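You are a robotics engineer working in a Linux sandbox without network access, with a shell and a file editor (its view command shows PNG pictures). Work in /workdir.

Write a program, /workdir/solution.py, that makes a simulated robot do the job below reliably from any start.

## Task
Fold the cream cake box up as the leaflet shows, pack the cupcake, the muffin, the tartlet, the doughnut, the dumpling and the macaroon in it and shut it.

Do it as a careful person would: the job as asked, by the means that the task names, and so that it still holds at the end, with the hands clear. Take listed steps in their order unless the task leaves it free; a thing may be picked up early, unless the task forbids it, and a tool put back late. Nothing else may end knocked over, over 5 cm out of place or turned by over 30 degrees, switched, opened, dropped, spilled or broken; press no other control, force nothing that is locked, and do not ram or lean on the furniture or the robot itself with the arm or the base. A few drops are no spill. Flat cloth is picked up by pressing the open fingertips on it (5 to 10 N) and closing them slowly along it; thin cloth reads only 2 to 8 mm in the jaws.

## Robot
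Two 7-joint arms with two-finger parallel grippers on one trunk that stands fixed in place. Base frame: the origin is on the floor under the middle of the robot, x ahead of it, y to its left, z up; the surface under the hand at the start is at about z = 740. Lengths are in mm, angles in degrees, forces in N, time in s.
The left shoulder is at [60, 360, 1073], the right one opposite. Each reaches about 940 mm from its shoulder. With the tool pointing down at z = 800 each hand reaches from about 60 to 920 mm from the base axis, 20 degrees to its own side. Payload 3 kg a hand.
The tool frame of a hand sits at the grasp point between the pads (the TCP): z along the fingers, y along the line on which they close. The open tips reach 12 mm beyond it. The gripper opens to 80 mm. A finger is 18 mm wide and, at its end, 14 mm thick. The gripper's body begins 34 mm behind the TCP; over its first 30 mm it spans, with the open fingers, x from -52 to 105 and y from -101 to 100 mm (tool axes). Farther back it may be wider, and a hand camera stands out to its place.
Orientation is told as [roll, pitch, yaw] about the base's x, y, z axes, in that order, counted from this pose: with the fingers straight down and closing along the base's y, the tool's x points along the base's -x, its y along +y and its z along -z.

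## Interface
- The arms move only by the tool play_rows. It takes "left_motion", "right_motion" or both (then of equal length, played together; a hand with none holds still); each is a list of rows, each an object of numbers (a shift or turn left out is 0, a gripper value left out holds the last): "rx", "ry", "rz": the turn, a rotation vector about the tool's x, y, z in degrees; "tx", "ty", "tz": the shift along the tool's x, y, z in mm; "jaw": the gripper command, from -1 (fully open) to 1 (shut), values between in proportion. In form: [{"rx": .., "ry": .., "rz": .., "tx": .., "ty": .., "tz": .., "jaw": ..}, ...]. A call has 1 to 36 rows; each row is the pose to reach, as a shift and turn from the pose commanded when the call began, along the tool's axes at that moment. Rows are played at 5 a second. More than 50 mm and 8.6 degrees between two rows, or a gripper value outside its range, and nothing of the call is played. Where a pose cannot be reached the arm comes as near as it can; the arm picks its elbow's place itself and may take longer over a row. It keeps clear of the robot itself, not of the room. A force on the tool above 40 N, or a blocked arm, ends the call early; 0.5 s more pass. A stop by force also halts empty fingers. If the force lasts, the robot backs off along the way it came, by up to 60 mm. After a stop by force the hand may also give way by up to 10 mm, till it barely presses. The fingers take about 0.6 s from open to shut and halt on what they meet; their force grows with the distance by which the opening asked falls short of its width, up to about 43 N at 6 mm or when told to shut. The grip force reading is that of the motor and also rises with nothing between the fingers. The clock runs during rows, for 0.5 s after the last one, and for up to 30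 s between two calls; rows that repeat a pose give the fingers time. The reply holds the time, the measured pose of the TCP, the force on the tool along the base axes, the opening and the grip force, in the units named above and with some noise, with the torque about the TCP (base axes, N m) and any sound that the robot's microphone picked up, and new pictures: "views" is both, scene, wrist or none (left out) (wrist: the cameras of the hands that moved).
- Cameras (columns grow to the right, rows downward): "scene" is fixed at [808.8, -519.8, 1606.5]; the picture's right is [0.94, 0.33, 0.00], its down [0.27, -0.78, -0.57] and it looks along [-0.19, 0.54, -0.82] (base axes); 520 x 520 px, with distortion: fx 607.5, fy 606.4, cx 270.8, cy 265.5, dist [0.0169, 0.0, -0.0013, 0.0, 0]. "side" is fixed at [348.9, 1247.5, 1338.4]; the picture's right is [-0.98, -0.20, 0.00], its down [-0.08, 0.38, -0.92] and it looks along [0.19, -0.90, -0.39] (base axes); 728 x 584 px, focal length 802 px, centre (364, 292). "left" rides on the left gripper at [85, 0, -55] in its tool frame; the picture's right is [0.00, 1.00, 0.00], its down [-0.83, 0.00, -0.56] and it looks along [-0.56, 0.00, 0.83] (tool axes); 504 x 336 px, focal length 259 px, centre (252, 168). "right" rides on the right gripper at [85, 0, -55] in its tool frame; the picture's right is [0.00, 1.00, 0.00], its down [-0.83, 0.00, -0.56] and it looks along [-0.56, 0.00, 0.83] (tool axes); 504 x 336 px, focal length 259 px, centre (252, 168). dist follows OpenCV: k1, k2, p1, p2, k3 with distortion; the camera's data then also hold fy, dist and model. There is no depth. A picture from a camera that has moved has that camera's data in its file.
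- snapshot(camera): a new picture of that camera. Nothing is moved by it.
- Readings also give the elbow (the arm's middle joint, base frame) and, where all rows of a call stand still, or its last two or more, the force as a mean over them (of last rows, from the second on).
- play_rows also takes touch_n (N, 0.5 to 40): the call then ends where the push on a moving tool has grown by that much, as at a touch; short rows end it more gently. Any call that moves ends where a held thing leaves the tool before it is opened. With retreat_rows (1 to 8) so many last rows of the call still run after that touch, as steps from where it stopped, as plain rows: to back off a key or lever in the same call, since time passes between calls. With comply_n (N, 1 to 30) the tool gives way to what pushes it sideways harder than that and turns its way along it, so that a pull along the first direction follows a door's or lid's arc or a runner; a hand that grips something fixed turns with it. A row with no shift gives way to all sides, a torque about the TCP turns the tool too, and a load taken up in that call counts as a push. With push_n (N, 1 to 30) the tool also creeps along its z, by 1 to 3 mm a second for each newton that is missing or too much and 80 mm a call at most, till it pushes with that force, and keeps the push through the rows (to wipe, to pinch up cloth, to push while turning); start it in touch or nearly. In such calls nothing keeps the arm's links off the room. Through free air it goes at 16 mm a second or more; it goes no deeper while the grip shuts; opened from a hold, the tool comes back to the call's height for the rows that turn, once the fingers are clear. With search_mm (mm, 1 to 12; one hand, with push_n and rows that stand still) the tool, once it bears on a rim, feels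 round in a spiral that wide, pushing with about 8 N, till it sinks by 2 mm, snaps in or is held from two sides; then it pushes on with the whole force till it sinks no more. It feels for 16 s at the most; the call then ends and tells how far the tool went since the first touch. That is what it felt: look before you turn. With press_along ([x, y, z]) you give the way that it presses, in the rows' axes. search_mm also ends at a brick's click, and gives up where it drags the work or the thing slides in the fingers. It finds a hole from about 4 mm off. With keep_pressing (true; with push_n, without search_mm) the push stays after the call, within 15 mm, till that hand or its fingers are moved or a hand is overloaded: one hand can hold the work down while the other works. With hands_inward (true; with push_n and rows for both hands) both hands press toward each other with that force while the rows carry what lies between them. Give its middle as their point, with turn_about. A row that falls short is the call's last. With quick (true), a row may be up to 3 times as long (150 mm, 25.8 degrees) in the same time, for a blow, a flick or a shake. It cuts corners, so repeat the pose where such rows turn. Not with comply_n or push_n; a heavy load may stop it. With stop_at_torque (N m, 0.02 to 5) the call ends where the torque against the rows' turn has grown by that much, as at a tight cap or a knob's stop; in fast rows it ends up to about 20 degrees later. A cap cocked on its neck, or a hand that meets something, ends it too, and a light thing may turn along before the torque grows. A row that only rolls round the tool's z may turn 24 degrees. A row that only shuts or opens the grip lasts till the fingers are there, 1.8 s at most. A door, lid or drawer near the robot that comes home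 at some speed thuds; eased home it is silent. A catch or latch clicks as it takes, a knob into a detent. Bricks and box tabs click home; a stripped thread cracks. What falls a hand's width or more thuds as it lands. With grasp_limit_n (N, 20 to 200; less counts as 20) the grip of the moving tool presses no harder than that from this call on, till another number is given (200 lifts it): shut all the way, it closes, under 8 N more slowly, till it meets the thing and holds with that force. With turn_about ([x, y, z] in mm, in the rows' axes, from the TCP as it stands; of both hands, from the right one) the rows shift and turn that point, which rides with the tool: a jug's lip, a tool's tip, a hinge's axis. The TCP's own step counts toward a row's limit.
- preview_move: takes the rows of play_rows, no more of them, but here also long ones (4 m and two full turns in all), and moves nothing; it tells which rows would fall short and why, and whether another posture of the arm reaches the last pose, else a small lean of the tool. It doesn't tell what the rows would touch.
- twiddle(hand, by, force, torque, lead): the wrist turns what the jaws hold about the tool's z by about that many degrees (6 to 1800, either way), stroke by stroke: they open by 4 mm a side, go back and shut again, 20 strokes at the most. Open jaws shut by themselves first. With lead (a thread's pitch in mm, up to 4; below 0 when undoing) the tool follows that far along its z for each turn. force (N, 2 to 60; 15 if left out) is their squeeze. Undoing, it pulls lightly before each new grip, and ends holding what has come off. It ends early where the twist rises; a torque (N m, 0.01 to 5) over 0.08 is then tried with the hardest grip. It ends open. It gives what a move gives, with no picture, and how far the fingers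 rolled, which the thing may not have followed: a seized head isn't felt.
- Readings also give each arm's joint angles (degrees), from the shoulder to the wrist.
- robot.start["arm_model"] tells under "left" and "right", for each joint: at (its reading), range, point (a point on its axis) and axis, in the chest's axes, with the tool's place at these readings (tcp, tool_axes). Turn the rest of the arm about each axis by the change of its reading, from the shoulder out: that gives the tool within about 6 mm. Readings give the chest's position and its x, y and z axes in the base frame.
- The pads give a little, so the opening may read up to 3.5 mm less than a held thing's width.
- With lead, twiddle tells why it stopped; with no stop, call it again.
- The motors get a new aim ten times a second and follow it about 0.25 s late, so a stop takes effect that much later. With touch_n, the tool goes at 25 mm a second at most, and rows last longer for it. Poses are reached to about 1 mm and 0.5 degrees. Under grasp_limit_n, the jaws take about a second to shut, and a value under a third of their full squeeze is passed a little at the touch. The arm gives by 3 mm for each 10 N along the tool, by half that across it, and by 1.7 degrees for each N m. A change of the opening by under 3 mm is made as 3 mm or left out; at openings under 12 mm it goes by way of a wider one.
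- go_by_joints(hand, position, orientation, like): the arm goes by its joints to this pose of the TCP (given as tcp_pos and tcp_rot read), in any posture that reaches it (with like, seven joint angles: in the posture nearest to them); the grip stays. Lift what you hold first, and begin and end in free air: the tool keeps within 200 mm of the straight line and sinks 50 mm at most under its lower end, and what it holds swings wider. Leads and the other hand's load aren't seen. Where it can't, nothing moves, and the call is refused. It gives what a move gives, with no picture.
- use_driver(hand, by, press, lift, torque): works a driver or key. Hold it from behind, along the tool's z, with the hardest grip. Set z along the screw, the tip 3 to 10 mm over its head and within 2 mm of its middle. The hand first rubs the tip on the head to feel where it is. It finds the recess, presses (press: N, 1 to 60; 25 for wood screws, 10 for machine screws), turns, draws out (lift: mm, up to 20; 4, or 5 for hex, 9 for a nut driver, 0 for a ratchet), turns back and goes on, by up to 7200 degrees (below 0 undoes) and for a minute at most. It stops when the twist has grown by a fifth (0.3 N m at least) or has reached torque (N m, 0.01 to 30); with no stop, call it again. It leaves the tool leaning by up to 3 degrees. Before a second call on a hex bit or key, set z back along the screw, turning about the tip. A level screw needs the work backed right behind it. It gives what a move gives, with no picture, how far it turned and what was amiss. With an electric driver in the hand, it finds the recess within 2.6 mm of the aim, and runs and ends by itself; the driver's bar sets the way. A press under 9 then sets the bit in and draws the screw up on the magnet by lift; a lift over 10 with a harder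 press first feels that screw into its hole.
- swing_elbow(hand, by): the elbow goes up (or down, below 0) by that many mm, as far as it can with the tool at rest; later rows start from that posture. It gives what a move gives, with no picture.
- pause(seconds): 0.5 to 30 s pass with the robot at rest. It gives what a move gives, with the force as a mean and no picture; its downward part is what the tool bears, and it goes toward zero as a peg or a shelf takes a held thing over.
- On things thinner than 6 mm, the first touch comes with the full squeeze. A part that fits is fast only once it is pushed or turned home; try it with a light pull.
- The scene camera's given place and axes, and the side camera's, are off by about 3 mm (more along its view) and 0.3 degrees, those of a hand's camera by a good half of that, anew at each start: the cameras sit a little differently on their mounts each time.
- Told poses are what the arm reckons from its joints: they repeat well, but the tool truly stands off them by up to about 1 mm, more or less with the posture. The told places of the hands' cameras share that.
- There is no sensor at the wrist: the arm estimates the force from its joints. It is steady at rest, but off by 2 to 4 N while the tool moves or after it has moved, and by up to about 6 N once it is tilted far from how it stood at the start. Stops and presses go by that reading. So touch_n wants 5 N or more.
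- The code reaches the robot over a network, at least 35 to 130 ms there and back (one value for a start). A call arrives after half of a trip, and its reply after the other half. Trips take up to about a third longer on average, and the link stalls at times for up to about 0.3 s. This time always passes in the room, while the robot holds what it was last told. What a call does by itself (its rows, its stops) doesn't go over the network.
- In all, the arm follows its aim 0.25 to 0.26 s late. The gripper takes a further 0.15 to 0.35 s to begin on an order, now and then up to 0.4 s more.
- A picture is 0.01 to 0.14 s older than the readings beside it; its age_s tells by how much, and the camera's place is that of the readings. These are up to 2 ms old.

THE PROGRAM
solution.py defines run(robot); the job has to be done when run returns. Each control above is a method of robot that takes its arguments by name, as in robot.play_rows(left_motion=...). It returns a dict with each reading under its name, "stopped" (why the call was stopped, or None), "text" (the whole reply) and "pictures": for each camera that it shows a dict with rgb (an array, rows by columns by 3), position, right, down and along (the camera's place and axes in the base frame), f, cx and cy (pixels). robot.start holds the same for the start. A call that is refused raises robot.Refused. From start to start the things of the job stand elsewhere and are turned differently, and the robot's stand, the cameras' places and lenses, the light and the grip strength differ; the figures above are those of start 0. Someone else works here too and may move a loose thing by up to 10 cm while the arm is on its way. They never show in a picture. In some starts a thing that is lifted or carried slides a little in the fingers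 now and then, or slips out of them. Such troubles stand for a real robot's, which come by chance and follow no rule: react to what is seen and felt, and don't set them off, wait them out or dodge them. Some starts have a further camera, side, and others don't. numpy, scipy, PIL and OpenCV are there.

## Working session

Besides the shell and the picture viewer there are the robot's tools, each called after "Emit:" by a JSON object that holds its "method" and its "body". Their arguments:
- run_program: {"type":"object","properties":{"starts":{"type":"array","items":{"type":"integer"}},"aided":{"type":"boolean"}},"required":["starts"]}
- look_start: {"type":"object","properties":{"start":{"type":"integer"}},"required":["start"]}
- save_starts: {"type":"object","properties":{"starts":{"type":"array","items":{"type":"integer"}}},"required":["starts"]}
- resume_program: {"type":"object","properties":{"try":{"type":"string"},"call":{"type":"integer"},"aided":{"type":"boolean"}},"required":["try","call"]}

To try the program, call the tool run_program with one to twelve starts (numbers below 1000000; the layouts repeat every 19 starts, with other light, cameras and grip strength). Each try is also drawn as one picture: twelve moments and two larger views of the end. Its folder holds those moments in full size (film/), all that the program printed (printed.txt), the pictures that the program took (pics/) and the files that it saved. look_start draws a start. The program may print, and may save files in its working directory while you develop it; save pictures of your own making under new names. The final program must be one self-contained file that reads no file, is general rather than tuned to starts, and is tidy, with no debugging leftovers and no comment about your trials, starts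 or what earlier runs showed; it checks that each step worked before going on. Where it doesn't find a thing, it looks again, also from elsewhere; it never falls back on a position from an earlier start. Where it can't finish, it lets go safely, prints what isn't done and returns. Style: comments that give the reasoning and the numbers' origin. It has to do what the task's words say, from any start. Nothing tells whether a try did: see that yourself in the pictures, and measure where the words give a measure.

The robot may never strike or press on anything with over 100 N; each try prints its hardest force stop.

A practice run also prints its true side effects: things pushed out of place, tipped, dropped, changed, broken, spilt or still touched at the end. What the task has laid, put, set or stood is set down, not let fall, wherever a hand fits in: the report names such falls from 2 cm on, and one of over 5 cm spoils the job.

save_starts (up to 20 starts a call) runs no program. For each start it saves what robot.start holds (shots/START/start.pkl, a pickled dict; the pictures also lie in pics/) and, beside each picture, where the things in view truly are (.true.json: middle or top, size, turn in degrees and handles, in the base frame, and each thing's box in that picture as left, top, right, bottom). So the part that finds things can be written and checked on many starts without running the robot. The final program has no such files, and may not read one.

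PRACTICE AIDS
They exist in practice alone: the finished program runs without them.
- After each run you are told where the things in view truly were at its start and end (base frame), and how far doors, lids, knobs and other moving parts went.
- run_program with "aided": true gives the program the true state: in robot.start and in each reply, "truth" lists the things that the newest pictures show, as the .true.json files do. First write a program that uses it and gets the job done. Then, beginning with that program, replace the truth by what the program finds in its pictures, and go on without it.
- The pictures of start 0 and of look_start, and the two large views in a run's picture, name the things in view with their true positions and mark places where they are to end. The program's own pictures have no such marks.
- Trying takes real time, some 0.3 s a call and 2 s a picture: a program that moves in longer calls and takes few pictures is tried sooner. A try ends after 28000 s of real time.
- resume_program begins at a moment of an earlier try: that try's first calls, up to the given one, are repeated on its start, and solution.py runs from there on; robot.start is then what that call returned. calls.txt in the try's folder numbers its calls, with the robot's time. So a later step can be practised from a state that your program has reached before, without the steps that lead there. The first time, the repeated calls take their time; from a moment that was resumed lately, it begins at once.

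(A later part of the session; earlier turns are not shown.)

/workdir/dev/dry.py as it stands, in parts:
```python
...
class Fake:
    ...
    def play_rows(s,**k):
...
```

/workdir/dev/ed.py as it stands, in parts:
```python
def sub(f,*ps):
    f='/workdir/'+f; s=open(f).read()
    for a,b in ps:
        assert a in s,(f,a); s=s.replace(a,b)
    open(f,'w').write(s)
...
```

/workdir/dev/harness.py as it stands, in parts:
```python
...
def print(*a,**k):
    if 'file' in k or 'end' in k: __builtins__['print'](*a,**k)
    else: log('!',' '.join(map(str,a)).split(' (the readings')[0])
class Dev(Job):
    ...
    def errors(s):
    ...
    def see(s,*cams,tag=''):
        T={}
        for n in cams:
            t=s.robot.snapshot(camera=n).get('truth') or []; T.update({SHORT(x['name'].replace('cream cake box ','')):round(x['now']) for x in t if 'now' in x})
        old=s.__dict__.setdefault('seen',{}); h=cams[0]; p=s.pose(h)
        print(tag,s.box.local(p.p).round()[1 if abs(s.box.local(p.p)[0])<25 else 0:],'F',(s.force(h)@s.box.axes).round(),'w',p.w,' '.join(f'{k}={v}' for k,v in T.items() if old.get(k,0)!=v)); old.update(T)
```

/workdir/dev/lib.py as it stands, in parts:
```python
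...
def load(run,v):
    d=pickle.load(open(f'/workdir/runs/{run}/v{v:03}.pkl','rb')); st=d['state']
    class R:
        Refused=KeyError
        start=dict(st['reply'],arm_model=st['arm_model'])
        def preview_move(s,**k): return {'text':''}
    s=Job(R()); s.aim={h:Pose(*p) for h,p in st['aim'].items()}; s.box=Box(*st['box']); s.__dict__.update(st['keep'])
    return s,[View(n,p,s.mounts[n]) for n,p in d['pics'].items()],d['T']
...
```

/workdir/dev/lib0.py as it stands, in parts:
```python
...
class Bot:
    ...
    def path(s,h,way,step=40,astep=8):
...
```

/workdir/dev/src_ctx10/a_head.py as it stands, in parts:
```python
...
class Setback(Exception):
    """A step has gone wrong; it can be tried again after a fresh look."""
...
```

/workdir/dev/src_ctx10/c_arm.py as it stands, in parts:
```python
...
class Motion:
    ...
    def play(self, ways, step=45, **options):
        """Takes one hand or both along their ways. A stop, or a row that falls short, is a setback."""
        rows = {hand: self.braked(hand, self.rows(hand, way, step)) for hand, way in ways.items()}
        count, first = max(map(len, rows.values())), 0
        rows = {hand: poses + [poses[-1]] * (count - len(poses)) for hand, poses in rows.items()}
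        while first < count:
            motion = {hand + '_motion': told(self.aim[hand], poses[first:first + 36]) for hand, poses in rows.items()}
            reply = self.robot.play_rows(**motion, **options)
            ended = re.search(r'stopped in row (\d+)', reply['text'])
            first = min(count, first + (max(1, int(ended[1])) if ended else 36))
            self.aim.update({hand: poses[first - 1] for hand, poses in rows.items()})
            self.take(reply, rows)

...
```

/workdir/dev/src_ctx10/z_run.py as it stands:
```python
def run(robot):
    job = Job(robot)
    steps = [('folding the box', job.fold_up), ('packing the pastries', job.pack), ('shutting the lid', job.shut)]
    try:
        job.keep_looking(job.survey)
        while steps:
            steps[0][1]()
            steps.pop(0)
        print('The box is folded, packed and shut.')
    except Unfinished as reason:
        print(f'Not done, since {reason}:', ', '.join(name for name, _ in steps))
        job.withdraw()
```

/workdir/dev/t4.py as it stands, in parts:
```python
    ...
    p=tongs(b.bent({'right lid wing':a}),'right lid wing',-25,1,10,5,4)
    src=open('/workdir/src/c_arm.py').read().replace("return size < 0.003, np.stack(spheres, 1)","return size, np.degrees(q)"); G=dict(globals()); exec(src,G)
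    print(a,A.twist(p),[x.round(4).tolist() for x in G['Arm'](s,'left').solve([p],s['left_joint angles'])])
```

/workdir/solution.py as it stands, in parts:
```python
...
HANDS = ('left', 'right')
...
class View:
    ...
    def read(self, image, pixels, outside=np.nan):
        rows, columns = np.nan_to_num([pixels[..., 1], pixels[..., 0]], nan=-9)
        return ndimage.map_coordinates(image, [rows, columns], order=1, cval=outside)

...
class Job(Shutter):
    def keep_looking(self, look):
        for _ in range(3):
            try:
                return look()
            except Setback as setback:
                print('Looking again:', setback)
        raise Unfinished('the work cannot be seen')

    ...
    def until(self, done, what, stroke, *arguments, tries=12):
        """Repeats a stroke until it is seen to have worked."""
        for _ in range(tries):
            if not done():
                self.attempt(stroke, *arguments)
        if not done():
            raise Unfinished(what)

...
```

```bash
cd /workdir && cat src/h_pack.py src/i_shut.py; cat dev/mk.py dev/multi.py dev/final.sh dev/sm2.sh dev/y1.py; cat dev/harness.py
```

```text
# ---------------------------------------------------------------------------- packing
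# Two rows of three with 7 mm between the cups, so that slanting jaws find room in the gaps. The
# back row comes first, so that nothing is carried over what is packed.
SLOTS = [(u, v) for v in (31, -22) for u in (0, 53, -53)]
GRIP_HEIGHT = 21       # of the TCP over a cup's foot: the pads then meet its rim
# The pads touch a cup at 44.6 mm. A firm pastry then resists with 3 N a mm, a soft one with 0.5,
# and 7 N dents them. So the jaws are asked for less, try by try, till a light force is felt.
SQUEEZES = (43.7, 42.4)
LIGHT_GRIP = 1.2


def apart(pastries, pose):
    """All but the pastry between the jaws."""
    return [p for p in pastries if np.linalg.norm(p - pose.p[:2]) > CUP]


class Packer(Folder):
    def grips(self, spot, floor, opening, others):
        """Ways for a hand to come down round a cup that stands at this spot and height."""
        things = np.vstack([self.leaflet, self.standing(spacing=4)] + [pastry_shape(*p)[0] for p in others])
        options = []
        for yaw, pitch in product(range(0, 360, 15), (0, 14, 35)):
            pose = Pose(np.r_[spot[:2], TABLE + floor + GRIP_HEIGHT], upright(self.box.yaw + yaw, pitch), opening)
            gap = min(hand_gap(shifted(pose, z * UP), things) for z in (0, 15, 30, 55))
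            if gap > 0.5:
                options += [Option(hand, [hovering(pose), pose], pitch / 10 + 8 / (gap + 1), pitch) for hand in HANDS]
        return self.in_reach(options)[0]

    def free_slots(self, others):
        slots = [self.box.point(*slot)[:2] for slot in SLOTS]
        return [slot for slot in slots if all(np.linalg.norm(slot - p) > 2 * CUP for p in others)]

    def errands(self):
        """Yields what could be moved next and where to, the best first. Each place is a spot and its height."""
        middle, everything = self.box.origin[:2], self.loose + self.boxed
        slots = self.free_slots([])
        astray = [(p, CARD) for p in self.boxed if np.linalg.norm(slots - p, axis=1).min() > 12]
        sources = astray + [(p, 0) for p in sorted(self.loose, key=lambda p: np.linalg.norm(p - middle))]
        for source in sources:
            for slot in self.free_slots([p for p in everything if p is not source[0]]):
                yield source, (slot, CARD)
        # The hand has to lean to reach far, but can't lean in the box. It then sets the pastry down half way.
        taken = np.vstack([self.box.rim()[:, :2], self.leaflet[:, :2], *everything])
        for source, spot in product(sources, (self.box.point(u, v)[:2] for v in (-170, -240) for u in (0, -80, 80))):
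            if np.linalg.norm(taken - spot, axis=1).min() > 75 and cv2.pointPolygonTest(self.table, tuple(spot), True) > 50:
                yield source, (spot, 0)

    def go_for_pastry(self):
        """Takes a hand high over the next pastry. Returns that hand and its poses for taking and for setting down."""
        for (spot, floor), goal in self.errands():
            others = [p for p in self.loose + self.boxed if p is not spot]
            ways = [(take.cost + put.cost + abs(arm.yaw(take.poses[0]) - arm.yaw(put.poses[0])) / 60, take, put)
                    for take, put in product(self.grips(spot, floor, 52 if floor else 58, others), self.grips(*goal, 50, others))
                    if (take.hand, take.how) == (put.hand, put.how) for arm in [self.arms[take.hand]]]
            for _, take, put in sorted(ways, key=lambda way: way[0])[:4]:
                hand, other = take.hand, OTHER[take.hand]
                legs = self.legs({other: self.home(other, self.aim[other]), hand: shifted(take.poses[0], 60 * UP)})
                if legs and self.rehearse(legs + [(hand, take.poses + put.poses)]):
                    self.follow(legs)
                    return hand, take.poses[1], put.poses[1]
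        raise Setback('no pastry can be taken')

    def centre_on(self, hand, pose):
        """The pose, moved to where the hand's own camera sees the pastry."""
        self.wait(0.5)
        views = self.views('scene', hand)
        floor = pose.p[2] - TABLE - GRIP_HEIGHT
        if floor < 1:
            spot = min(self.pastries_in(views), key=lambda p: np.linalg.norm(p - pose.p[:2]), default=pose.p[:2])
            spot = fit(views[1:], lambda p: pastry_shape(*p), spot, [6, 6])
            if np.linalg.norm(spot - pose.p[:2]) > 14 or not borne_out(views[1:], pastry_shape(*spot)):
                self.loose = apart(self.loose, pose)
                self.vacant.append(pose.p[:2])
                raise Setback('the pastry has been moved')
            pose = pose._replace(p=np.r_[spot, pose.p[2]])
            self.loose = apart(self.loose, pose) + [spot]
        if self.strike_off(views):
            raise Setback('another pastry has been moved')
        self.avoid(apart(self.loose + self.boxed, pose))
        return pose

    def grip_lightly(self, hand, pose):
        for opening in SQUEEZES:
            # The last step is as short as can be, since a fast touch makes the jaws bite.
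            self.move(hand, [pose._replace(w=opening + k * JAW_STEP) for k in (2, 1, 0) for _ in range(4)])
            forces = []
            for _ in range(3):
                self.wait(0.5)
                forces.append(self.reply[hand + '_grip_force'])
            if min(forces) > LIGHT_GRIP:        # a bite passes within a second, and holds nothing
                break

    def carry(self, hand, goal):
        """Keeps a pastry just higher than the others wherever the walls allow, in case it slips."""
        def lowered(pose):
            low = at_height(pose, TABLE + GRIP_HEIGHT + 38)
            return low if hand_gap(low, walls) > 45 else pose

        walls, start = np.vstack([self.standing(), self.leaflet]), self.aim[hand]
        way = self.route(hand, hovering(start), hovering(goal)._replace(w=start.w), self.aim[OTHER[hand]], 6)
        if way is None:
            raise Setback('there is no way to carry the pastry')
        self.move(hand, [shifted(start, 4 * UP), lowered(hovering(start))], 8)
        if bare_share(self.views(hand), self.pose(hand).p + circle(10, 0)) > 0.6:
            raise Dropped('the pastry is not in the fingers')
        self.move(hand, [lowered(pose) for pose in self.rows(hand, way, 16, hovering(start))] + way[-1:], 20)

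    def set_down(self, hand, pose):
        pose = pose._replace(w=self.aim[hand].w)
        with suppress(Setback):             # what counts is where the hand gets to
            self.move(hand, [hovering(pose), shifted(pose, 8 * UP), shifted(pose, 3 * UP), pose], 9)
        if np.linalg.norm(self.pose(hand).p - pose.p) > 8:
            raise Setback('the pastry cannot be set down there')
        self.move(hand, [shifted(pose, z * UP)._replace(w=50) for z in (0, 0, 0, 0, 6, 14, 24, 36, 50)])

    def pack_one(self):
        hand, take, put = self.go_for_pastry()
        take = self.centre_on(hand, take)
        self.move(hand, [hovering(take)], 20)
        take = self.centre_on(hand, take)
        self.move(hand, [hovering(take), take], 10)
        self.loose = apart(self.loose, take)
        self.grip_lightly(hand, take)
        try:
            self.carry(hand, put)
            slot = self.box.local(put.p)
            views = self.confirm(hand, OTHER[hand])
            put = put._replace(p=self.box.point(*slot))
            if any(np.linalg.norm(p - put.p[:2]) < 1.8 * CUP for p in find_boxed(views[1:2], self.box, 0.55)):
                raise Setback('the place in the box is taken')
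            self.set_down(hand, put)
        except Dropped:
            raise
        except Setback:
            # The jaws open for a fresh look, so the pastry first goes back to where it stood.
            with suppress(Setback):
                self.move(hand, [hovering(self.aim[hand])], 10)
            self.set_down(hand, take)
            raise

# ---------------------------------------------------------------------------- shutting
# Back wall, lid and the fingers' reach under the lid, as the two rise together under a light push.
RISE = np.array([(0, 0, 3), (5, 5, 5), (12, 10, 8), (18, 13, 11), (26, 14, 14), (35, 14, 17), (45, 12, 20), (75, 12, 20),
                 (88, 14, 20), (90, 25, 20), (90, 60, 20)], float)


def lid_at(box, back, lid):
    return box.bent({'back wall': back, 'lid': lid})


def scoop(box, along, slope, clear=0.0):
    """Shut fingers, leaning back, behind the front edge of a lid that has risen by `slope` degrees in all."""
    back, lid, bite = (np.interp(slope, RISE[:, :2].sum(1), column) for column in RISE.T)
    box, R = lid_at(box, back, lid), upright(box.yaw + 90, 45)
    _, ray, inward = box.frame('lid')[0].T
    lip = box.place('lid', [(along, 263.5)], 0)[0] + bite * (R[:, 2] if R[:, 2] @ inward < 0 else -ray)
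    return Pose(lip + clear * box.heading(90) - R @ [np.copysign(HALF_FINGER, R[:, 0] @ inward), 0, TIP], R, 0)


def astride(box, flip, back, lid):
    """One fingertip on the lid, 62 mm from its crease, and the other behind the back wall."""
    slope = 180 - back - lid
    roll = min(36, slope + 14)
    (c, s), behind = cos_sin(roll), box.heading(90)
    across, down = s * UP - c * behind, -s * behind - c * UP
    R = np.column_stack([np.cross(flip * across, down), flip * across, down])
    spot = lid_at(box, back, lid).place('lid', [(0, 119.7 + 62)], -FINGER / 2 * abs(cos_sin(slope - roll)[1]))[0]
    return Pose(spot - TIP * down - (32 + FINGER / 2) * across, R, 64)


def from_the_front(box, v, z, pitch, opening):
    """A hand that leans away from the lid, with the leading edge of its fingertips at that place."""
    R = upright(box.yaw + 90, -pitch)
    return Pose(box.point(0, v, z) - R @ [-HALF_FINGER, 0, TIP], R, opening)


class Shutter(Packer):
    def raise_lid(self, peak, seconds):
        """Stands the back wall up with the lid, till that slopes by `peak` degrees, and lets them spring back."""
        if self.edge_height('lid', (0, 263.5)) < 20:        # too low for the fingertips to get under it
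            return self.lift_by_wing(56, 22)
        first = max(7, self.box.slope() - 3)
        strokes = [Option('left', [hovering(scoop(self.box, u, first, 40))]
                          + [scoop(self.box, u, *at) for at in ((first, 40), (57, 0), (peak, 0))], abs(u) / 30, u) for u in (0, -30, 30)]
        holds = [Option('right', [pose, hovering(pose)], 0, (u, -74)) for u in (0, -20, -40, 20) for pitch in (0, -20, -40)
                 for pose in [tip_at(self.box.point(u, -74, 46), upright(self.box.yaw + 90, pitch), 0)]]
        u = self.set_up(strokes, {'back wall': 88, 'lid': peak - 95}, lambda a, b: abs(a.how - b.how[0]) / 40, holds).how
        self.guesses += [{'back wall': back, 'lid': lid} for back in (35, 45, 55) for lid in (5, 15, 25)]
        self.move('left', [scoop(self.box, u, first, 40)] * 2, 20)
        self.move('left', [scoop(self.box, u, first)], 5)
        self.move('left', [scoop(self.box, u, slope) for slope in np.arange(peak, first, -4)[::-1]], 15)
        self.wait(seconds)
        self.move('left', [scoop(self.box, u, slope) for slope in np.linspace(peak, 0.38 * peak, 14)]
                  + [scoop(self.box, u, 0.38 * peak, 50)], 25)

    def shut_lid(self):
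        """The left hand brings the lid down. The right one first keeps the box from sliding away."""
        now, behind = (self.box.angles['back wall'], self.box.angles['lid']), self.box.heading(90)
        room = 75 + 3 * max(0, 62 - self.box.slope())        # for the palm to come down behind the lid's far end
        for flip in (-1, 1):
            first, stop = shifted(astride(self.box, flip, *now), room * behind), from_the_front(self.box, -95, 39, 40, 70)
            legs = self.legs({'left': first, 'right': stop})
            if legs and self.rehearse(legs + [('left', [astride(self.box, flip, 90, 75)])]):
                break
        else:
            raise Setback('the hands found no room at the lid')
        self.follow(legs)
        self.confirm('right')
        box = self.box
        self.guesses = [{'back wall': back, 'lid': lid, 'lid flap': flap} for back in (45, 58, 70, 88)
                        for lid, flap in ((20, 45), (35, 45), (45, 65), (58, 65), (75, 75), (92, 88))]
        self.box = box.bent(self.guesses[-1])
        try:
            self.move('right', [from_the_front(box, -79, 39, 40, 70)], 6)
            self.move('left', [shifted(astride(box, flip, *now), 45 * behind)]
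                      + [astride(box, flip, *np.maximum(at, now)) for at in ((65, 35), (80, 40), (90, 42), (90, 50), (90, 57))], 12)
            self.move('right', [from_the_front(box, -119, 39, 40, 70)], 20)
            self.move('left', [astride(box, flip, 90, lid) for lid in (66, 70, 75)], 6)
            self.tuck_flap(box, flip)
        finally:
            self.move('right', [shifted(self.aim['right'], -45 * behind)], 15)
            self.move('left', [shifted(self.aim['left'], 60 * UP + k * behind) for k in (20, 80)], 8)

    def tuck_flap(self, box, flip):
        """The right hand bends the flap in and guides it past the front wall like a shoehorn."""
        def span():
            a, b = self.pose('left'), self.pose('right')
            return (a.p + a.R @ [0, -flip * a.w / 2, TIP] - b.p - b.R @ [-HALF_FINGER, 0, TIP]) @ box.heading(90)

        self.move('right', [from_the_front(box, -110, 50, 10, 0)], 20)
        self.move('right', [from_the_front(box, -66, 50, 10, 0)], 3.5)
        # The flap's end has to be 6 mm inside the inner wall, which is 150 mm from the back of the box.
        for _ in range(3):
            if span() > 144.5:
                self.move('right', [shifted(self.aim['right'], min(span() - 143.3, 12) * box.heading(90))], 3)
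        # Card that slides under loaded fingertips jerks unless it goes very slowly.
        self.move('left', [astride(box, flip, 90, lid) for lid in (80, 84, 87)], 1)
        self.move('right', [from_the_front(box, -90, 50, 18, 0)], 8)
        self.move('left', [astride(box, flip, 90, 94)], 1.2)
        self.wait(5)
# mk.py experiment [run_folder mark_index]  -> builds solution.py (dev version); prints call number for resume
import sys,glob,pickle,base64,os
src=''.join(open(f).read() for f in sorted(glob.glob('/workdir/src/[a-y]_*.py')))
st=None
if len(sys.argv)>2:
    d=glob.glob(f'/workdir/runs/{sys.argv[2]}')[0]
    st=pickle.load(open(d+'/v%03d.pkl'%int(sys.argv[3][1:]),'rb'))['state'] if sys.argv[3][0]=='v' else pickle.load(open(d+'/marks.pkl','rb'))[int(sys.argv[3])]
    n=[l.split()[0] for l in open(d+'/calls.txt') if l.split()[0].isdigit() and float(l.split()[1])<=st['t']+0.051 and 'snapshot' not in l and 'preview' not in l]
    print('resume',os.path.basename(d),'call',n[-1],st['name'])
s='\nimport pickle,base64\nSTATE=pickle.loads(base64.b64decode(%r))\n'%base64.b64encode(pickle.dumps(st))
open('/workdir/solution.py','w').write(src+s+open('/workdir/dev/harness.py').read()+open(f'/workdir/dev/{sys.argv[1]}.py').read())
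# multi.py "run mark step;step" ... : one dev build that serves several resumes (picked by the robot's time)
import sys,glob,pickle,base64,os
src=''.join(open(f).read() for f in sorted(glob.glob('/workdir/src/[a-y]_*.py'))); A=[]
for a in sys.argv[1:]:
    r,m,steps=a.split(' ',2); d=f'/workdir/runs/{r}'
    st=pickle.load(open(d+'/v%03d.pkl'%int(m[1:]),'rb'))['state'] if m[0]=='v' else pickle.load(open(d+'/marks.pkl','rb'))[int(m)]
    n=[l.split()[0] for l in open(d+'/calls.txt') if l.split()[0].isdigit() and float(l.split()[1])<=st['t']+0.051 and 'snapshot' not in l and 'preview' not in l]
    print('resume',r,'call',n[-1],st['name']); A.append((st,steps.split(';')))
s='\nimport pickle,base64\nALL=pickle.loads(base64.b64decode(%r))\n'%base64.b64encode(pickle.dumps(A))
extra=open('/workdir/dev/extra.py').read() if os.path.exists('/workdir/dev/extra.py') else ''
open('/workdir/solution.py','w').write(src+s+open('/workdir/dev/harness.py').read()+extra+'''
def run(robot):
    global STATE
    STATE,steps=min(ALL,key=lambda a:abs(a[0]['t']-robot.start['time_s']))
    d=Dev(robot)
    for step in steps:
        try: eval(step,dict(globals(),d=d))
        except (Unfinished,Setback) as e: print('UNFINISHED',e)
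''')
#!/bin/bash
cd /workdir && cat src/[a-z]_*.py > solution.py && python3 -m py_compile solution.py && wc -l solution.py
#!/bin/bash
# short summary: only the tags, and the full line around troubles
for d in /workdir/runs/$1*; do echo "=== $(basename $d)"; grep -E '^(!|[0-9])' $d/log.txt | sed 's/fold_//; s/ real [0-9]*//; s/ t[0-9]* v[0-9]*:/:/; s/  */ /g; s/\[ /[/g; s/\. / /g; s/\.\]/]/g; s/Setback: //; s/the force on the tool passed its limit at //; s/the hands found //; s/^\([0-9]*\) \(side\|ear\|on_lid\) [A-Z]*:/\1/; s/pack_one : food//; s/ [LR][FB]E=-[0-9]*//g; s/FW=90 WT=85.*RFE=90/LOCKED/; s/ food 0+6//; s/stopped in row/stop/' | tr -d "'" | sed 's/ ANG ERR {\(\(WT\|FW\|LF\|[LR]BE\): ([^)]*)\(, \)*\)*}//' | cut -c1-${2:-90} | paste -sd'|'; done
def run(robot):
    d=Dev(robot)
    try:
        if not STATE: d.keep_looking(d.survey)
        d.fold_up(); d.pack(); d.shut()
    except Unfinished as e: print('UNFINISHED',e)

# ---- dev harness
import pickle, time
np.set_printoptions(suppress=True, linewidth=200, precision=1)
KEEP=('mounts','table','leaflet','loose','boxed','things','guesses','clicks','vacant','lockings')
FOOD=('cupcake','muffin','tartlet','doughnut','dumpling','macaroon')
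SHORT=lambda k:''.join(w[0] for w in k.split()).upper() if ' ' in k else k
def log(*a):
    with open('log.txt','a') as f: print(*a,file=f)
def print(*a,**k):
    if 'file' in k or 'end' in k: __builtins__['print'](*a,**k)
    else: log('!',' '.join(map(str,a)).split(' (the readings')[0])
class Dev(Job):
    def __init__(s,robot):
        if 'arm_model' not in robot.start: robot.start['arm_model']=STATE['arm_model']
        super().__init__(robot); s.marks=[]; s.t0=time.time(); s.T={}; s.nl=0; s.shown=[]
        if STATE:
            s.aim={h:Pose(*p) for h,p in STATE['aim'].items()}; s.box=Box(*STATE['box']); s.__dict__.update(STATE['keep'])
            h=STATE['holder']; s.holder=h and Option(h[0],[Pose(*h[1])],0,h[2])
    def state(s,name=''):
        h=s.holder
        return pickle.loads(pickle.dumps(dict(name=name,t=s.reply['time_s'],aim={k:tuple(v) for k,v in s.aim.items()},box=s.box and (*s.box.origin[:2],s.box.yaw,s.box.angles),keep={k:getattr(s,k) for k in KEEP},holder=h and (h.hand,tuple(h.poses[0]),h.how),arm_model=s.robot.start['arm_model'],reply={k:v for k,v in s.reply.items() if k not in('pictures','truth')})))
    def mark(s,name):
        s.marks.append(s.state(name)); pickle.dump(s.marks,open('marks.pkl','wb'))
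    def views(s,*names):
        out=[]; s.T={}
        for n in names:
            r=s.robot.snapshot(camera=n); t=r.get('truth') or []; t=t if isinstance(t,list) else t['things']
            s.T.update({x['name'].replace('cream cake box ',''):x for x in t}); out.append(View(n,r['pictures'][n],s.mounts[n]))
        s.nl+=1; pickle.dump(dict(pics={v.name:v.picture for v in out},T=s.T,state=s.state()),open(f'v{s.nl:03}.pkl','wb'))
        return out
    def errors(s):
        T=s.T; o=''
        if 'cream cake box' in T:
            b=T['cream cake box']; e=np.r_[-s.box.local(np.r_[b['centre'][:2],740])[:2],s.box.yaw-b['yaw']]
            if abs(e).max()>2.8 or b['tilt']: o+=f" POSE ERR {e} tilt {b['tilt']}"
        bad={SHORT(k):(round(s.box.angles[k]),t['now']) for k,t in T.items() if 'now' in t and abs(t['now']-s.box.angles[k])>(4 if 'ear' not in k and k not in FRONT[1:] else 9)}
        P=s.loose+s.boxed; pe=[(f,round(min([np.linalg.norm(p-T[f]['centre'][:2]) for p in P]+[999]))) for f in FOOD if f in T]
        pe=[x for x in pe if x[1]>15]
        return o+(f' ANG ERR {bad}' if bad else '')+(f' FOOD ERR {pe}' if pe else '')
    def confirm(s,*h):
        b=s.box; v=super().confirm(*h); log(' confirm v%d'%s.nl,b.local(s.box.origin)[:2],round(s.box.yaw-b.yaw,1),s.errors()); return v
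    def survey(s):
        super().survey(); print('survey',s.box.origin[:2],round(s.box.yaw,1),len(s.loose),s.errors()); s.mark('survey')
    def attempt(s,stroke,*a):
        b=s.box; tag=stroke.__name__+' '+' '.join(SHORT(x) for x in a if isinstance(x,str)); log('==',len(s.marks),tag)
        super().attempt(stroke,*a)
        ch=' '.join(f'{SHORT(k)}={v:.0f}' for k,v in s.box.angles.items() if abs(v-b.angles[k])>2.5); mv=np.r_[b.local(s.box.origin)[:2],s.box.yaw-b.yaw]
        line=f"{len(s.marks)} {tag} t{s.reply['time_s']:.0f} v{s.nl}: {ch}"+(f' moved {mv.round()}' if abs(mv).max()>3 else '')+(f' food {len(s.loose)}+{len(s.boxed)}' if len(s.loose)!=6 else '')+s.errors()
        log(line,'real',round(time.time()-s.t0)); s.mark(tag)
    def play(s,rows,step=45,**k):
        try: super().play(rows,step,**k)
        finally:
            for h in rows:
                p=s.pose(h); F=s.force(h)
                if s.box and (np.linalg.norm(F)>4.5 or p.p[2]<790): log(' ',h[0],s.reply['time_s'],s.box.local(p.p),'e',(p.p-rows[h][-1].p)@s.box.axes,'F',F@s.box.axes,'w',p.w,s.reply[h+'_grip_force'],'| oF',s.force(OTHER[h])@s.box.axes)
    def take(s,reply,moved=()):
        ex=[l for l in reply['text'].split('\n') if l and not l.startswith(('time_s','left_','right_','chest','stops so','left joints','right joints'))]
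        if ex: log('  TXT',str(ex)[:400])
        super().take(reply,moved)
    def rehearse(s,legs):
        rb=s.robot; txt=[]
        class W:
            Refused=rb.Refused
            def preview_move(_,**k):
                try: r=rb.preview_move(**k)
                except rb.Refused as e: txt.append(str(e)); raise
                txt.append(str(len(next(iter(k.values()))))+' rows '+r['text'].replace('\n',' ').replace('the arm would meet','').replace('would fall short','')); return r
        s.robot=W()
        try: ok=super().rehearse(legs)
        finally: s.robot=rb
        d=lambda h,p:(h[0],s.box.local(p.p).round().astype(int).tolist(),round(s.arms[h].yaw(p)-s.box.yaw),round(np.degrees(np.arcsin(p.R[2,0]))))
        if not ok: log('  (rehearsal failed)',[d(h,w[-1]) for h,w in legs[-2:]],txt[0][:260])
        return ok
    def set_up(s,*a):
        t=time.process_time(); c=super().set_up(*a)
        d=lambda o:(o.hand,round(s.arms[o.hand].yaw(o.poses[0])-s.box.yaw),round(np.degrees(np.arcsin(o.poses[0].R[2,0]))))
        log('  PAIR',d(c),s.box.local(c.poses[0].p).round(),'hold',d(s.holder),s.holder.how,round(time.process_time()-t,1),'s cpu')
        return c
    def grip_lightly(s,h,p):
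        super().grip_lightly(h,p); T=s.T; f=min([f for f in FOOD if f in T],key=lambda f:np.linalg.norm(p.p[:2]-T[f]['centre'][:2]),default=None)
        log('  GRIP',f,h,f and ((p.p-T[f]['centre'])@p.R)[:2],round(np.degrees(np.arcsin(p.R[2,0]))),s.aim[h].w,s.pose(h).w,s.reply[h+'_grip_force'])
    def reckon_anew(s,h):
        a=s.aim[h]; super().reckon_anew(h)
        if a is not s.aim[h]: log('  RECKON',h,s.aim[h].p-a.p,round(57*abs(s.aim[h].R-a.R).max(),1))
    def see(s,*cams,tag=''):
        T={}
        for n in cams:
            t=s.robot.snapshot(camera=n).get('truth') or []; T.update({SHORT(x['name'].replace('cream cake box ','')):round(x['now']) for x in t if 'now' in x})
        old=s.__dict__.setdefault('seen',{}); h=cams[0]; p=s.pose(h)
        print(tag,s.box.local(p.p).round()[1 if abs(s.box.local(p.p)[0])<25 else 0:],'F',(s.force(h)@s.box.axes).round(),'w',p.w,' '.join(f'{k}={v}' for k,v in T.items() if old.get(k,0)!=v)); old.update(T)
```

```bash
cd /workdir && cat dev/ed.py && python3 - <<'E'
import sys; sys.path.insert(0,'dev')
from ed import *
sub('src/c_arm.py',("""            reply = self.robot.play_rows(**motion, **options)
""","""            try:
                reply = self.robot.play_rows(**motion, **options)
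            except self.robot.Refused as refusal:
                raise Setback(str(refusal)) from refusal
"""))
sub('src/z_run.py',("""    except Unfinished as reason:
""","""    except Exception as reason:             # whatever has gone wrong, the hands are to end clear of the work
"""))
E
cat src/z_run.py; timeout 550 python3 dev/dry.py 17 2>&1 | tail -8
```

```text
def sub(f,*ps):
    f='/workdir/'+f; s=open(f).read()
    for a,b in ps:
        assert a in s,(f,a); s=s.replace(a,b)
    open(f,'w').write(s)
def cut(f,a,b,new):
    f='/workdir/'+f; s=open(f).read(); i=s.index(a); j=s.index(b,i) if b else len(s); open(f,'w').write(s[:i]+new+s[j:])


def run(robot):
    job = Job(robot)
    steps = [('folding the box', job.fold_up), ('packing the pastries', job.pack), ('shutting the lid', job.shut)]
    try:
        job.keep_looking(job.survey)
        while steps:
            steps[0][1]()
            steps.pop(0)
        print('The box is folded, packed and shut.')
    except Exception as reason:             # whatever has gone wrong, the hands are to end clear of the work
        print(f'Not done, since {reason}:', ', '.join(name for name, _ in steps))
        job.withdraw()
===== 17Traceback (most recent call last):
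  File "/workdir/dev/dry.py", line 54, in <module>
    print('=====',n,end=''); r=Fake(int(n)); t=time.time(); G['run'](r); print(' t',r.r['time_s'],'cpu',round(time.time()-t),flush=True)
                                                            ~~~~~~~~^^^
  File "<string>", line 1897, in run
AttributeError: 'Fake' object has no attribute 'snapshot'
```

```bash
cd /workdir && ls runs | tail -30; python3 - <<'E'
import pickle
for r in ('126_start103','126_start105'):
    M=pickle.load(open(f'runs/{r}/marks.pkl','rb'))
    for i,m in enumerate(M): print(r,i,m['name'],round(m['t']),[round(float(x),1) for x in m['box'][:3]],{k:round(v) for k,v in m['box'][3].items() if v}, list(m['keep']) if i==0 else '')
E
cat runs/125_start103/printed.txt; sed -n 350,362p runs/125_start103/calls.txt | cut -c1-150;  cat runs/125_start105/printed.txt; sed -n 460,470p runs/125_start105/calls.txt | cut -c1-150
```

```text
118_start12
119_start12
120_start12
121_start12
122_start15
123_start12
124_start1
124_start11
124_start12
124_start17
124_start18
124_start2
124_start3
124_start4
125_start100
125_start101
125_start102
125_start103
125_start104
125_start105
125_start108
125_start109
125_start110
125_start111
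126_start103
126_start105
127_start103
128_start103
129_start105
130_start103
126_start103 0 survey 22 [661.7, 132.1, -2.6] {} ['mounts', 'table', 'leaflet', 'loose', 'boxed', 'things', 'guesses', 'clicks']
126_start103 1 slide  59 [601.1, 184.1, -4.8] {} 
126_start103 2 fold_side RS 109 [600.0, 184.3, -4.5] {'right side': 14} 
126_start103 3 fold_side RS 162 [598.6, 184.0, -4.7] {'right side': 29} 
126_start103 4 fold_side LS 213 [599.0, 184.9, -6.0] {'left side': 17, 'right side': 29} 
126_start103 5 fold_side LS 270 [600.5, 184.7, -7.1] {'left side': 36, 'right side': 29} 
126_start103 6 fold_side RS 327 [599.0, 184.8, -6.7] {'left side': 36, 'right side': 86, 'right front ear': -12, 'right back ear': -12} 
126_start103 7 fold_side LS 379 [599.6, 184.8, -6.9] {'left side': 89, 'left front ear': -18, 'left back ear': -17, 'right side': 86, 'right front ear': -12, 'right back ear': -12} 
126_start103 8 fold_ear LFE 419 [599.5, 185.1, -6.9] {'left side': 84, 'left front ear': 74, 'left back ear': -17, 'right side': 86, 'right front ear': -12, 'right back ear': -12} 
126_start103 9 fold_ear RFE 460 [599.1, 185.1, -6.9] {'left side': 84, 'left front ear': 74, 'left back ear': -17, 'right side': 82, 'right front ear': 72, 'right back ear': -12} 
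126_start103 10 fold_ear LBE 499 [598.8, 185.3, -7.0] {'left side': 84, 'left front ear': 74, 'left back ear': 80, 'right side': 82, 'right front ear': 72, 'right back ear': -12} 
126_start103 11 fold_ear RBE 540 [599.5, 186.1, -7.0] {'left side': 84, 'left front ear': 74, 'left back ear': 80, 'right side': 82, 'right front ear': 72, 'right back ear': 76} 
126_start103 12 fold_front  583 [598.3, 183.4, -7.0] {'front wall': 6, 'wall top': -7, 'inner wall': 0, 'left side': 84, 'left front ear': 74, 'left back ear': 80, 'right side': 82, 'right front ear': 72, 'right back ear': 76} 
126_start103 13 fold_front  627 [597.0, 182.2, -7.3] {'front wall': 17, 'wall top': 2, 'inner wall': 5, 'left side': 84, 'left front ear': 74, 'left back ear': 80, 'right side': 82, 'right front ear': 72, 'right back ear': 76} 
126_start103 14 fold_front  690 [598.5, 181.0, -7.4] {'front wall': 90, 'wall top': 85, 'inner wall': 95, 'left side': 89, 'left front ear': 90, 'left back ear': 80, 'right side': 89, 'right front ear': 90, 'right back ear': 76} 
126_start103 15 slide  709 [598.6, 180.9, -7.3] {'front wall': 90, 'wall top': 85, 'inner wall': 95, 'left side': 89, 'left front ear': 90, 'left back ear': 80, 'right side': 89, 'right front ear': 90, 'right back ear': 76} 
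126_start103 16 slide  742 [569.4, 142.0, -2.8] {'front wall': 90, 'wall top': 85, 'inner wall': 95, 'left side': 89, 'left front ear': 90, 'left back ear': 80, 'right side': 89, 'right front ear': 90, 'right back ear': 76} 
126_start105 0 survey 20 [634.5, 62.8, -12.3] {} ['mounts', 'table', 'leaflet', 'loose', 'boxed', 'things', 'guesses', 'clicks']
126_start105 1 fold_side RS 69 [635.8, 63.0, -12.5] {'right side': 17} 
126_start105 2 fold_side RS 114 [634.8, 64.5, -12.7] {'right side': 33} 
126_start105 3 fold_side LS 162 [633.9, 64.8, -13.1] {'left side': 14, 'right side': 33} 
126_start105 4 fold_side LS 215 [634.1, 65.0, -13.5] {'left side': 34, 'right side': 33} 
126_start105 5 fold_side RS 263 [633.7, 65.3, -13.5] {'left side': 34, 'right side': 90, 'right front ear': -26, 'right back ear': -26} 
126_start105 6 fold_side LS 314 [633.9, 65.8, -13.7] {'left side': 89, 'left front ear': -23, 'left back ear': -22, 'right side': 90, 'right front ear': -26, 'right back ear': -26} 
126_start105 7 fold_ear LFE 354 [633.9, 66.5, -13.6] {'left side': 83, 'left front ear': 74, 'left back ear': -22, 'right side': 90, 'right front ear': -26, 'right back ear': -26} 
126_start105 8 fold_ear RFE 392 [633.4, 67.1, -13.7] {'left side': 83, 'left front ear': 74, 'left back ear': -22, 'right side': 84, 'right front ear': 70, 'right back ear': -26} 
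126_start105 9 fold_ear LBE 431 [633.0, 67.5, -13.8] {'left side': 83, 'left front ear': 74, 'left back ear': 78, 'right side': 84, 'right front ear': 70, 'right back ear': -26} 
126_start105 10 fold_ear RBE 472 [632.7, 67.3, -13.8] {'left side': 83, 'left front ear': 74, 'left back ear': 78, 'right side': 83, 'right front ear': 70, 'right back ear': 76} 
126_start105 11 fold_front  513 [631.2, 65.4, -13.9] {'front wall': 1, 'wall top': -2, 'inner wall': 0, 'left side': 83, 'left front ear': 74, 'left back ear': 78, 'right side': 83, 'right front ear': 70, 'right back ear': 76} 
126_start105 12 fold_front  556 [629.9, 62.2, -14.0] {'front wall': 1, 'wall top': -3, 'inner wall': 1, 'left side': 83, 'left front ear': 74, 'left back ear': 78, 'right side': 83, 'right front ear': 70, 'right back ear': 76} 
126_start105 13 fold_front  600 [628.7, 59.4, -14.2] {'front wall': 1, 'wall top': -3, 'inner wall': 1, 'left side': 83, 'left front ear': 74, 'left back ear': 78, 'right side': 83, 'right front ear': 70, 'right back ear': 76} 
126_start105 14 fold_front  643 [627.5, 56.4, -14.3] {'front wall': 1, 'wall top': -1, 'inner wall': 2, 'left side': 83, 'left front ear': 74, 'left back ear': 78, 'right side': 83, 'right front ear': 70, 'right back ear': 76} 
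126_start105 15 fold_front  684 [626.9, 56.3, -14.4] {'front wall': 14, 'wall top': 3, 'inner wall': 5, 'left side': 83, 'left front ear': 74, 'left back ear': 78, 'right side': 83, 'right front ear': 70, 'right back ear': 76} 
126_start105 16 fold_front  719 [610.8, 89.6, -10.7] {'front wall': 14, 'wall top': 3, 'inner wall': 5, 'left side': 83, 'left front ear': 74, 'left back ear': 78, 'right side': 83, 'right front ear': 70, 'right back ear': 76} 
126_start105 17 fold_front  780 [610.1, 89.6, -11.2] {'front wall': 90, 'wall top': 85, 'inner wall': 95, 'left side': 89, 'left front ear': 90, 'left back ear': 78, 'right side': 89, 'right front ear': 90, 'right back ear': 76} 
Setback: the box has been moved
Setback: the box has been moved
Setback: the box has been moved
Setback: the box has been moved
Setback: the card is not pinned
Setback: the card is not pinned
Setback: the card is not pinned
Setback: the card is not pinned
Setback: the card is not pinned
Setback: the card is not pinned
Setback: the card is not pinned
Not done, since the lid does not rise: folding the box, packing the pastries, shutting the lid
350 619.3 s play_rows
351 622.1 s play_rows
352 624.5 s play_rows
353 628.2 s play_rows
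354 630.0 s play_rows
355 630.2 s preview_move
356 633.7 s play_rows
357 637.7 s play_rows
358 638.9 s pause
359 639.0 s snapshot
360 639.2 s snapshot
361 639.3 s snapshot
362 641.9 s preview_move
Setback: the hands found no room at the front wall
Setback: a pastry has been moved
Setback: the box has been moved
Setback: the box has been moved
Setback: the box has been moved
Setback: the box has been moved
Not done, since the lid does not stay shut: shutting the lid
460 718.8 s play_rows
461 722.3 s play_rows
462 724.1 s play_rows
463 724.2 s preview_move
464 727.7 s play_rows
465 732.2 s play_rows
466 733.3 s pause
467 733.4 s snapshot
468 733.5 s snapshot
469 733.5 s snapshot
470 735.9 s preview_move
```

```bash
cd /workdir && dev/final.sh && (timeout 500 python3 dev/dry.py 17 2>&1 | tail -8); cat > dev/mk12.py <<'E'
# builds a dev solution that serves resumes of the unaided run 125 (state borrowed from run 126)
import glob,pickle,base64
src=''.join(open(f).read() for f in sorted(glob.glob('/workdir/src/[a-y]_*.py'))); A=[]
for r,m,t,pose in (('126_start103',14,638.9,(592,182,-6)),('126_start105',17,733.3,(617,76,-11))):
    st=pickle.load(open(f'/workdir/runs/{r}/marks.pkl','rb'))[m]; st['t']=t; st['box']=(*pose,st['box'][3]); st['keep'].update(clicks=0,lockings=1,vacant=[]); A.append(st)
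s='\nimport pickle,base64\nALL=pickle.loads(base64.b64decode(%r))\n'%base64.b64encode(pickle.dumps(A))
open('/workdir/solution.py','w').write(src+s+open('/workdir/dev/harness.py').read()+'''
def run(robot):
    global STATE
    STATE=min(ALL,key=lambda a:abs(a['t']-robot.start['time_s']))
    d=Dev(robot); d.aim={h:d.pose(h) for h in HANDS}
    d.keep_looking(d.look); print('look',d.box.origin,d.box.yaw,d.errors())
    try: d.until(d.locked,'no lock',d.fold_front,tries=5)
    except Unfinished as e: print('UNFINISHED',e)
    print('clicks',d.clicks,'lockings',d.lockings); d.see('left','right')
''')
E
python3 dev/mk12.py
```

```text
1824 solution.py
Traceback (most recent call last):
  File "/workdir/dev/dry.py", line 21, in <module>
    class Dry(Dev):
              ^^^
NameError: name 'Dev' is not defined
```

Emit:
{"method": "resume_program", "body": {"try": "125_start103", "call": 358, "aided": true}}

```text
start 103: the program ran to its end; ended at 738 s after 64 calls; force stops 1, the hardest at 48 N; side effects: none; picture: runs/131_start103/film.png
truly, at the start (base frame, mm): cream cake box middle [662.0, 133.0, 741.0], turned -3.0 degrees; cupcake middle [519.0, -62.0, 754.0], turned -92.0 degrees; cream cake box inside top [663.0, 135.0, 743.0], turned -3.0 degrees; muffin middle [491.0, -217.0, 755.0], turned 9.0 degrees; tartlet middle [425.0, -32.0, 752.0], turned 10.0 degrees; doughnut middle [654.0, -116.0, 754.0], turned -1.0 degrees; dumpling middle [582.0, -167.0, 755.0], turned -97.0 degrees; macaroon middle [710.0, -196.0, 755.0], turned 151.0 degrees; cream cake box left back ear middle [547.0, 236.0, 741.0], turned to 0.0 degrees (shut 90.0, open 0.0); cream cake box left side middle [542.0, 139.0, 741.0], turned to 0.0 degrees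 (shut 90.0, open 0.0); cream cake box left lid wing middle [560.0, 332.0, 741.0], turned to 0.0 degrees (shut 90.0, open 0.0); cream cake box back wall middle [667.0, 232.0, 741.0], turned to -0.0 degrees (shut 90.0, open 0.0); cream cake box left front ear middle [538.0, 39.0, 741.0], turned to -0.0 degrees (shut 90.0, open 0.0); cream cake box lid middle [671.0, 325.0, 741.0], turned to 0.0 degrees (shut 90.0, open 0.0); cream cake box front wall middle [658.0, 35.0, 741.0], turned to -0.0 degrees (shut 90.0, open 0.0); cream cake box wall top middle [657.0, 10.0, 741.0], turned to -0.0 degrees (shut 90.0, open 0.0)
truly, at the end (base frame, mm): cream cake box middle [594.0, 187.0, 742.0], turned -7.0 degrees; cupcake middle [519.0, -62.0, 754.0], turned -92.0 degrees; cream cake box inside top [595.0, 188.0, 743.0], turned -7.0 degrees; muffin middle [491.0, -217.0, 755.0], turned 9.0 degrees; tartlet middle [425.0, -32.0, 752.0], turned 10.0 degrees; doughnut middle [654.0, -116.0, 754.0], turned -1.0 degrees; dumpling middle [582.0, -167.0, 755.0], turned -97.0 degrees; macaroon middle [710.0, -196.0, 755.0], turned 151.0 degrees; cream cake box wall top middle [586.0, 114.0, 785.0], turned to 81.0 degrees (shut 90.0, open 0.0); cream cake box lid middle [616.0, 377.0, 742.0], turned to 0.0 degrees (shut 90.0, open 0.0); cream cake box lid flap middle [626.0, 465.0, 741.0], turned to 0.0 degrees (shut 90.0, open 0.0); cream cake box front wall middle [586.0, 110.0, 763.0], turned to 89.4 degrees (shut 90.0, open 0.0); cream cake box inner wall middle [586.0, 117.0, 764.0], turned to 98.0 degrees (shut 90.0, open 0.0); cream cake box left lid wing middle [506.0, 392.0, 742.0], turned to 0.6 degrees (shut 90.0, open 0.0); cream cake box left back ear middle [528.0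, 272.0, 763.0], turned to 80.9 degrees (shut 90.0, open 0.0); cream cake box left front ear middle [514.0, 122.0, 763.0], turned to 89.5 degrees (shut 90.0, open 0.0)
truly, parts that move: cream cake box left back ear turns from 90 (shut) to 0 (open) degrees: 0 at the start, 0 to 81.1 on the way, 80.9 at the end; cream cake box left side turns from 90 (shut) to 0 (open) degrees: 0 at the start, 0 to 90.4 on the way, 89.3 at the end; cream cake box left lid wing turns from 90 (shut) to 0 (open) degrees: 0 at the start, 0 to 0.6 on the way, 0.6 at the end; cream cake box back wall turns from 90 (shut) to 0 (open) degrees: -0 at the start, -0.2 to 1.2 on the way, -0 at the end; cream cake box left front ear turns from 90 (shut) to 0 (open) degrees: -0 at the start, -0 to 90 on the way, 89.5 at the end; cream cake box lid turns from 90 (shut) to 0 (open) degrees: 0 at the start, 0 to 0.1 on the way, 0 at the end; cream cake box front wall turns from 90 (shut) to 0 (open) degrees: -0 at the start, -0 to 90.6 on the way, 89.4 at the end; cream cake box wall top turns from 90 (shut) to 0 (open) degrees: -0 at the start, -0 to 97.6 on the way, 81 at the end
```

```bash
cd /workdir && cut -c1-190 runs/131_start103/log.txt
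```

```text
! look [591.8 180.5 740. ] -6.33873631028247  ANG ERR {'WT': (85, 70.2), 'IW': (95, 107.6)}
== 0 fold_front 
  l 650.1 [-0.1 55.4 28.2] e [-0.1  0.2 -0.6] F [ 3.1 -0.1  1.6] w 0.0 21.6 | oF [-1.2  1.5 -0.9]
  l 656.9 [-0.4 55.2 17.1] e [ 1.9 -0.3  7. ] F [ 2.1 -3.7 17.9] w 0.0 21.9 | oF [-1.3  0.1  0.5]
  l 657.9 [-0.5 55.1 17. ] e [ 2.9 -0.4 10.3] F [ 2.7 -3.7 27.1] w 0.0 22.0 | oF [-1.4  0.   0.5]
 confirm v2 [0. 0.] 0.0  ANG ERR {'WT': (85, 70.0), 'IW': (95, 107.7)}
  PAIR ('right', 180, 0) [  -0. -111.   74.] hold ('left', -90, -17) (0, 60) 2.4 s cpu
  TXT ['stopped in row 4 (right hand): the force on the tool passed its limit at 48 N (the readings are from after the stop); the commanded pose is now the measured one']
  RECKON left [ 3.8  0.2 10.7] 0.6
  RECKON right [ 2.   1.2 30.2] 2.5
  r 659.8 [   1.9 -109.3   61.1] e [ 1.9  1.4 44.3] F [ 1.8 -1.5  5.4] w 75.6 0.0 | oF [0.9 1.4 4. ]
! Setback: stopped in row 4 (right hand): the force on the tool passed its limit at 48 N
  l 661.0 [ 0.3 56.1 24. ] e [ 0.   0.  -1.4] F [ 2.9  0.  -0.7] w 0.0 22.1 | oF [ 0.7 -1.4  4.9]
  RECKON right [ 0.1  1.8 -1. ] 0.8
0 fold_front  t670 v3: FW=50 WT=56 IW=44 moved [0. 5. 0.] ANG ERR {'IW': (44, 58.7)} real 39
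== 1 fold_front 
  l 678.2 [  0.1 100.   27.5] e [ 0.1 -0.1 -1.3] F [ 4.2 -1.6  0.4] w 0.0 33.9 | oF [ 1.3 -0.1 -0.3]
  l 685.2 [  0.6 100.1  17.2] e [ 2.9 -0.1  7.1] F [ 3.4 -0.9 17.4] w 0.0 33.7 | oF [-1.4 -0.7  0.4]
  l 686.2 [  0.5 100.1  17. ] e [ 4.1 -0.2 10.6] F [ 4.8 -1.3 26.4] w 0.0 33.4 | oF [-1.4 -0.7  0.5]
 confirm v4 [0. 0.] 0.0  ANG ERR {'IW': (44, 58.7)}
  PAIR ('right', 180, 0) [ -0. -89.  74.] hold ('left', -90, -17) (0, 105) 2.8 s cpu
  r 688.1 [  0.1 -89.5  49.3] e [ 0.1 -0.   0.1] F [-2.7 -0.7 -0.2] w 59.8 0.0 | oF [ 4.1 -1.2 27.2]
  r 693.6 [  0.2 -69.4  53.7] e [0.2 1.3 3.7] F [0.3 3.1 6. ] w 40.9 1.6 | oF [ 5.  -1.3 26.5]
  l 695.2 [ 0.1 99.8 23.7] e [-0.4 -0.2 -1.3] F [ 3.5 -0.6 -0.2] w 0.0 34.3 | oF [0.4 2.1 5.7]
  r 696.5 [  1.  -69.5  48.2] e [ 1.  -0.4  1.2] F [0.3 0.3 3.1] w 37.8 0.1 | oF [ 3.4 -0.6 -0.2]
  r 697.7 [  1.3 -67.6  46.2] e [ 1.3 -0.1  2.2] F [-1.1 -0.9  5.5] w 34.6 0.7 | oF [ 3.3 -0.5 -0.2]
  r 699.0 [  0.9 -66.   42.3] e [ 0.9 -0.1  1.3] F [-0.5 -0.6  5.3] w 30.8 0.3 | oF [ 3.4 -0.7  0. ]
  r 700.2 [  0.7 -64.8  38.6] e [ 0.7 -0.5  0.6] F [-0.2 -0.1  4.8] w 27.3 0.4 | oF [ 3.2 -0.8 -0.1]
  r 701.5 [  0.6 -64.1  34. ] e [0.6 0.2 0.6] F [-0.7 -0.1  3.5] w 26.9 0.7 | oF [ 3.4 -0.6 -0.2]
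  r 702.7 [  0.8 -64.1  29.1] e [0.8 0.2 0.3] F [-0.6  0.7  2.9] w 26.9 0.3 | oF [ 3.3 -0.5 -0.2]
  r 703.9 [  1.2 -64.2  24.5] e [1.2 0.1 0.3] F [-1.1 -0.7  3.1] w 26.9 0.8 | oF [ 3.3 -0.4 -0.2]
  r 705.2 [  1.3 -64.4  19.8] e [ 1.3 -0.1  0.2] F [-0.9  1.7  3.3] w 27.3 0.7 | oF [ 3.3 -0.4 -0.1]
  r 706.4 [  1.2 -64.2  15.3] e [1.2 0.1 0.3] F [-0.8 -0.3  2.1] w 27.3 1.2 | oF [ 3.4 -0.5  0. ]
  r 708.7 [  0.8 -72.2  19.2] e [ 0.8 -0.4  0.2] F [0.1 1.1 0.2] w 14.3 8.3 | oF [ 3.3 -0.5 -0.1]
  r 711.5 [  0.9 -73.2  19.2] e [0.9 0.3 0.2] F [0.5 2.3 1.7] w 9.1 19.3 | oF [ 3.4 -0.2 -0.4]
  r 715.2 [  1.7 -71.7  15.8] e [1.7 1.8 4.8] F [0.2 3.7 9.5] w 9.4 19.6 | oF [ 2.9 -0.2 -0.3]
  r 718.0 [  0.7 -65.9  20. ] e [0.7 0.4 0. ] F [ 0.5  0.1 -1.5] w 24.1 0.0 | oF [ 2.8 -0.1 -0.4]
  TXT ['heard: click, click']
  r 724.1 [ -0.4 -73.8  58.1] e [ 2.5  3.  12.6] F [-2.3 -0.6 23.1] w 0.0 31.3 | oF [ 3.1  0.2 -0.5]
  RECKON left [ 0.6  0.1 -1.6] 0.2
1 fold_front  t735 v5: FW=90 WT=85 IW=95 real 132
! clicks 2 lockings 2
!  [229. 233.] F [ 3. -3. -2.] w 80.1 WT=81 FW=89 IW=98 LLW=1 LBE=81 LFE=90
```

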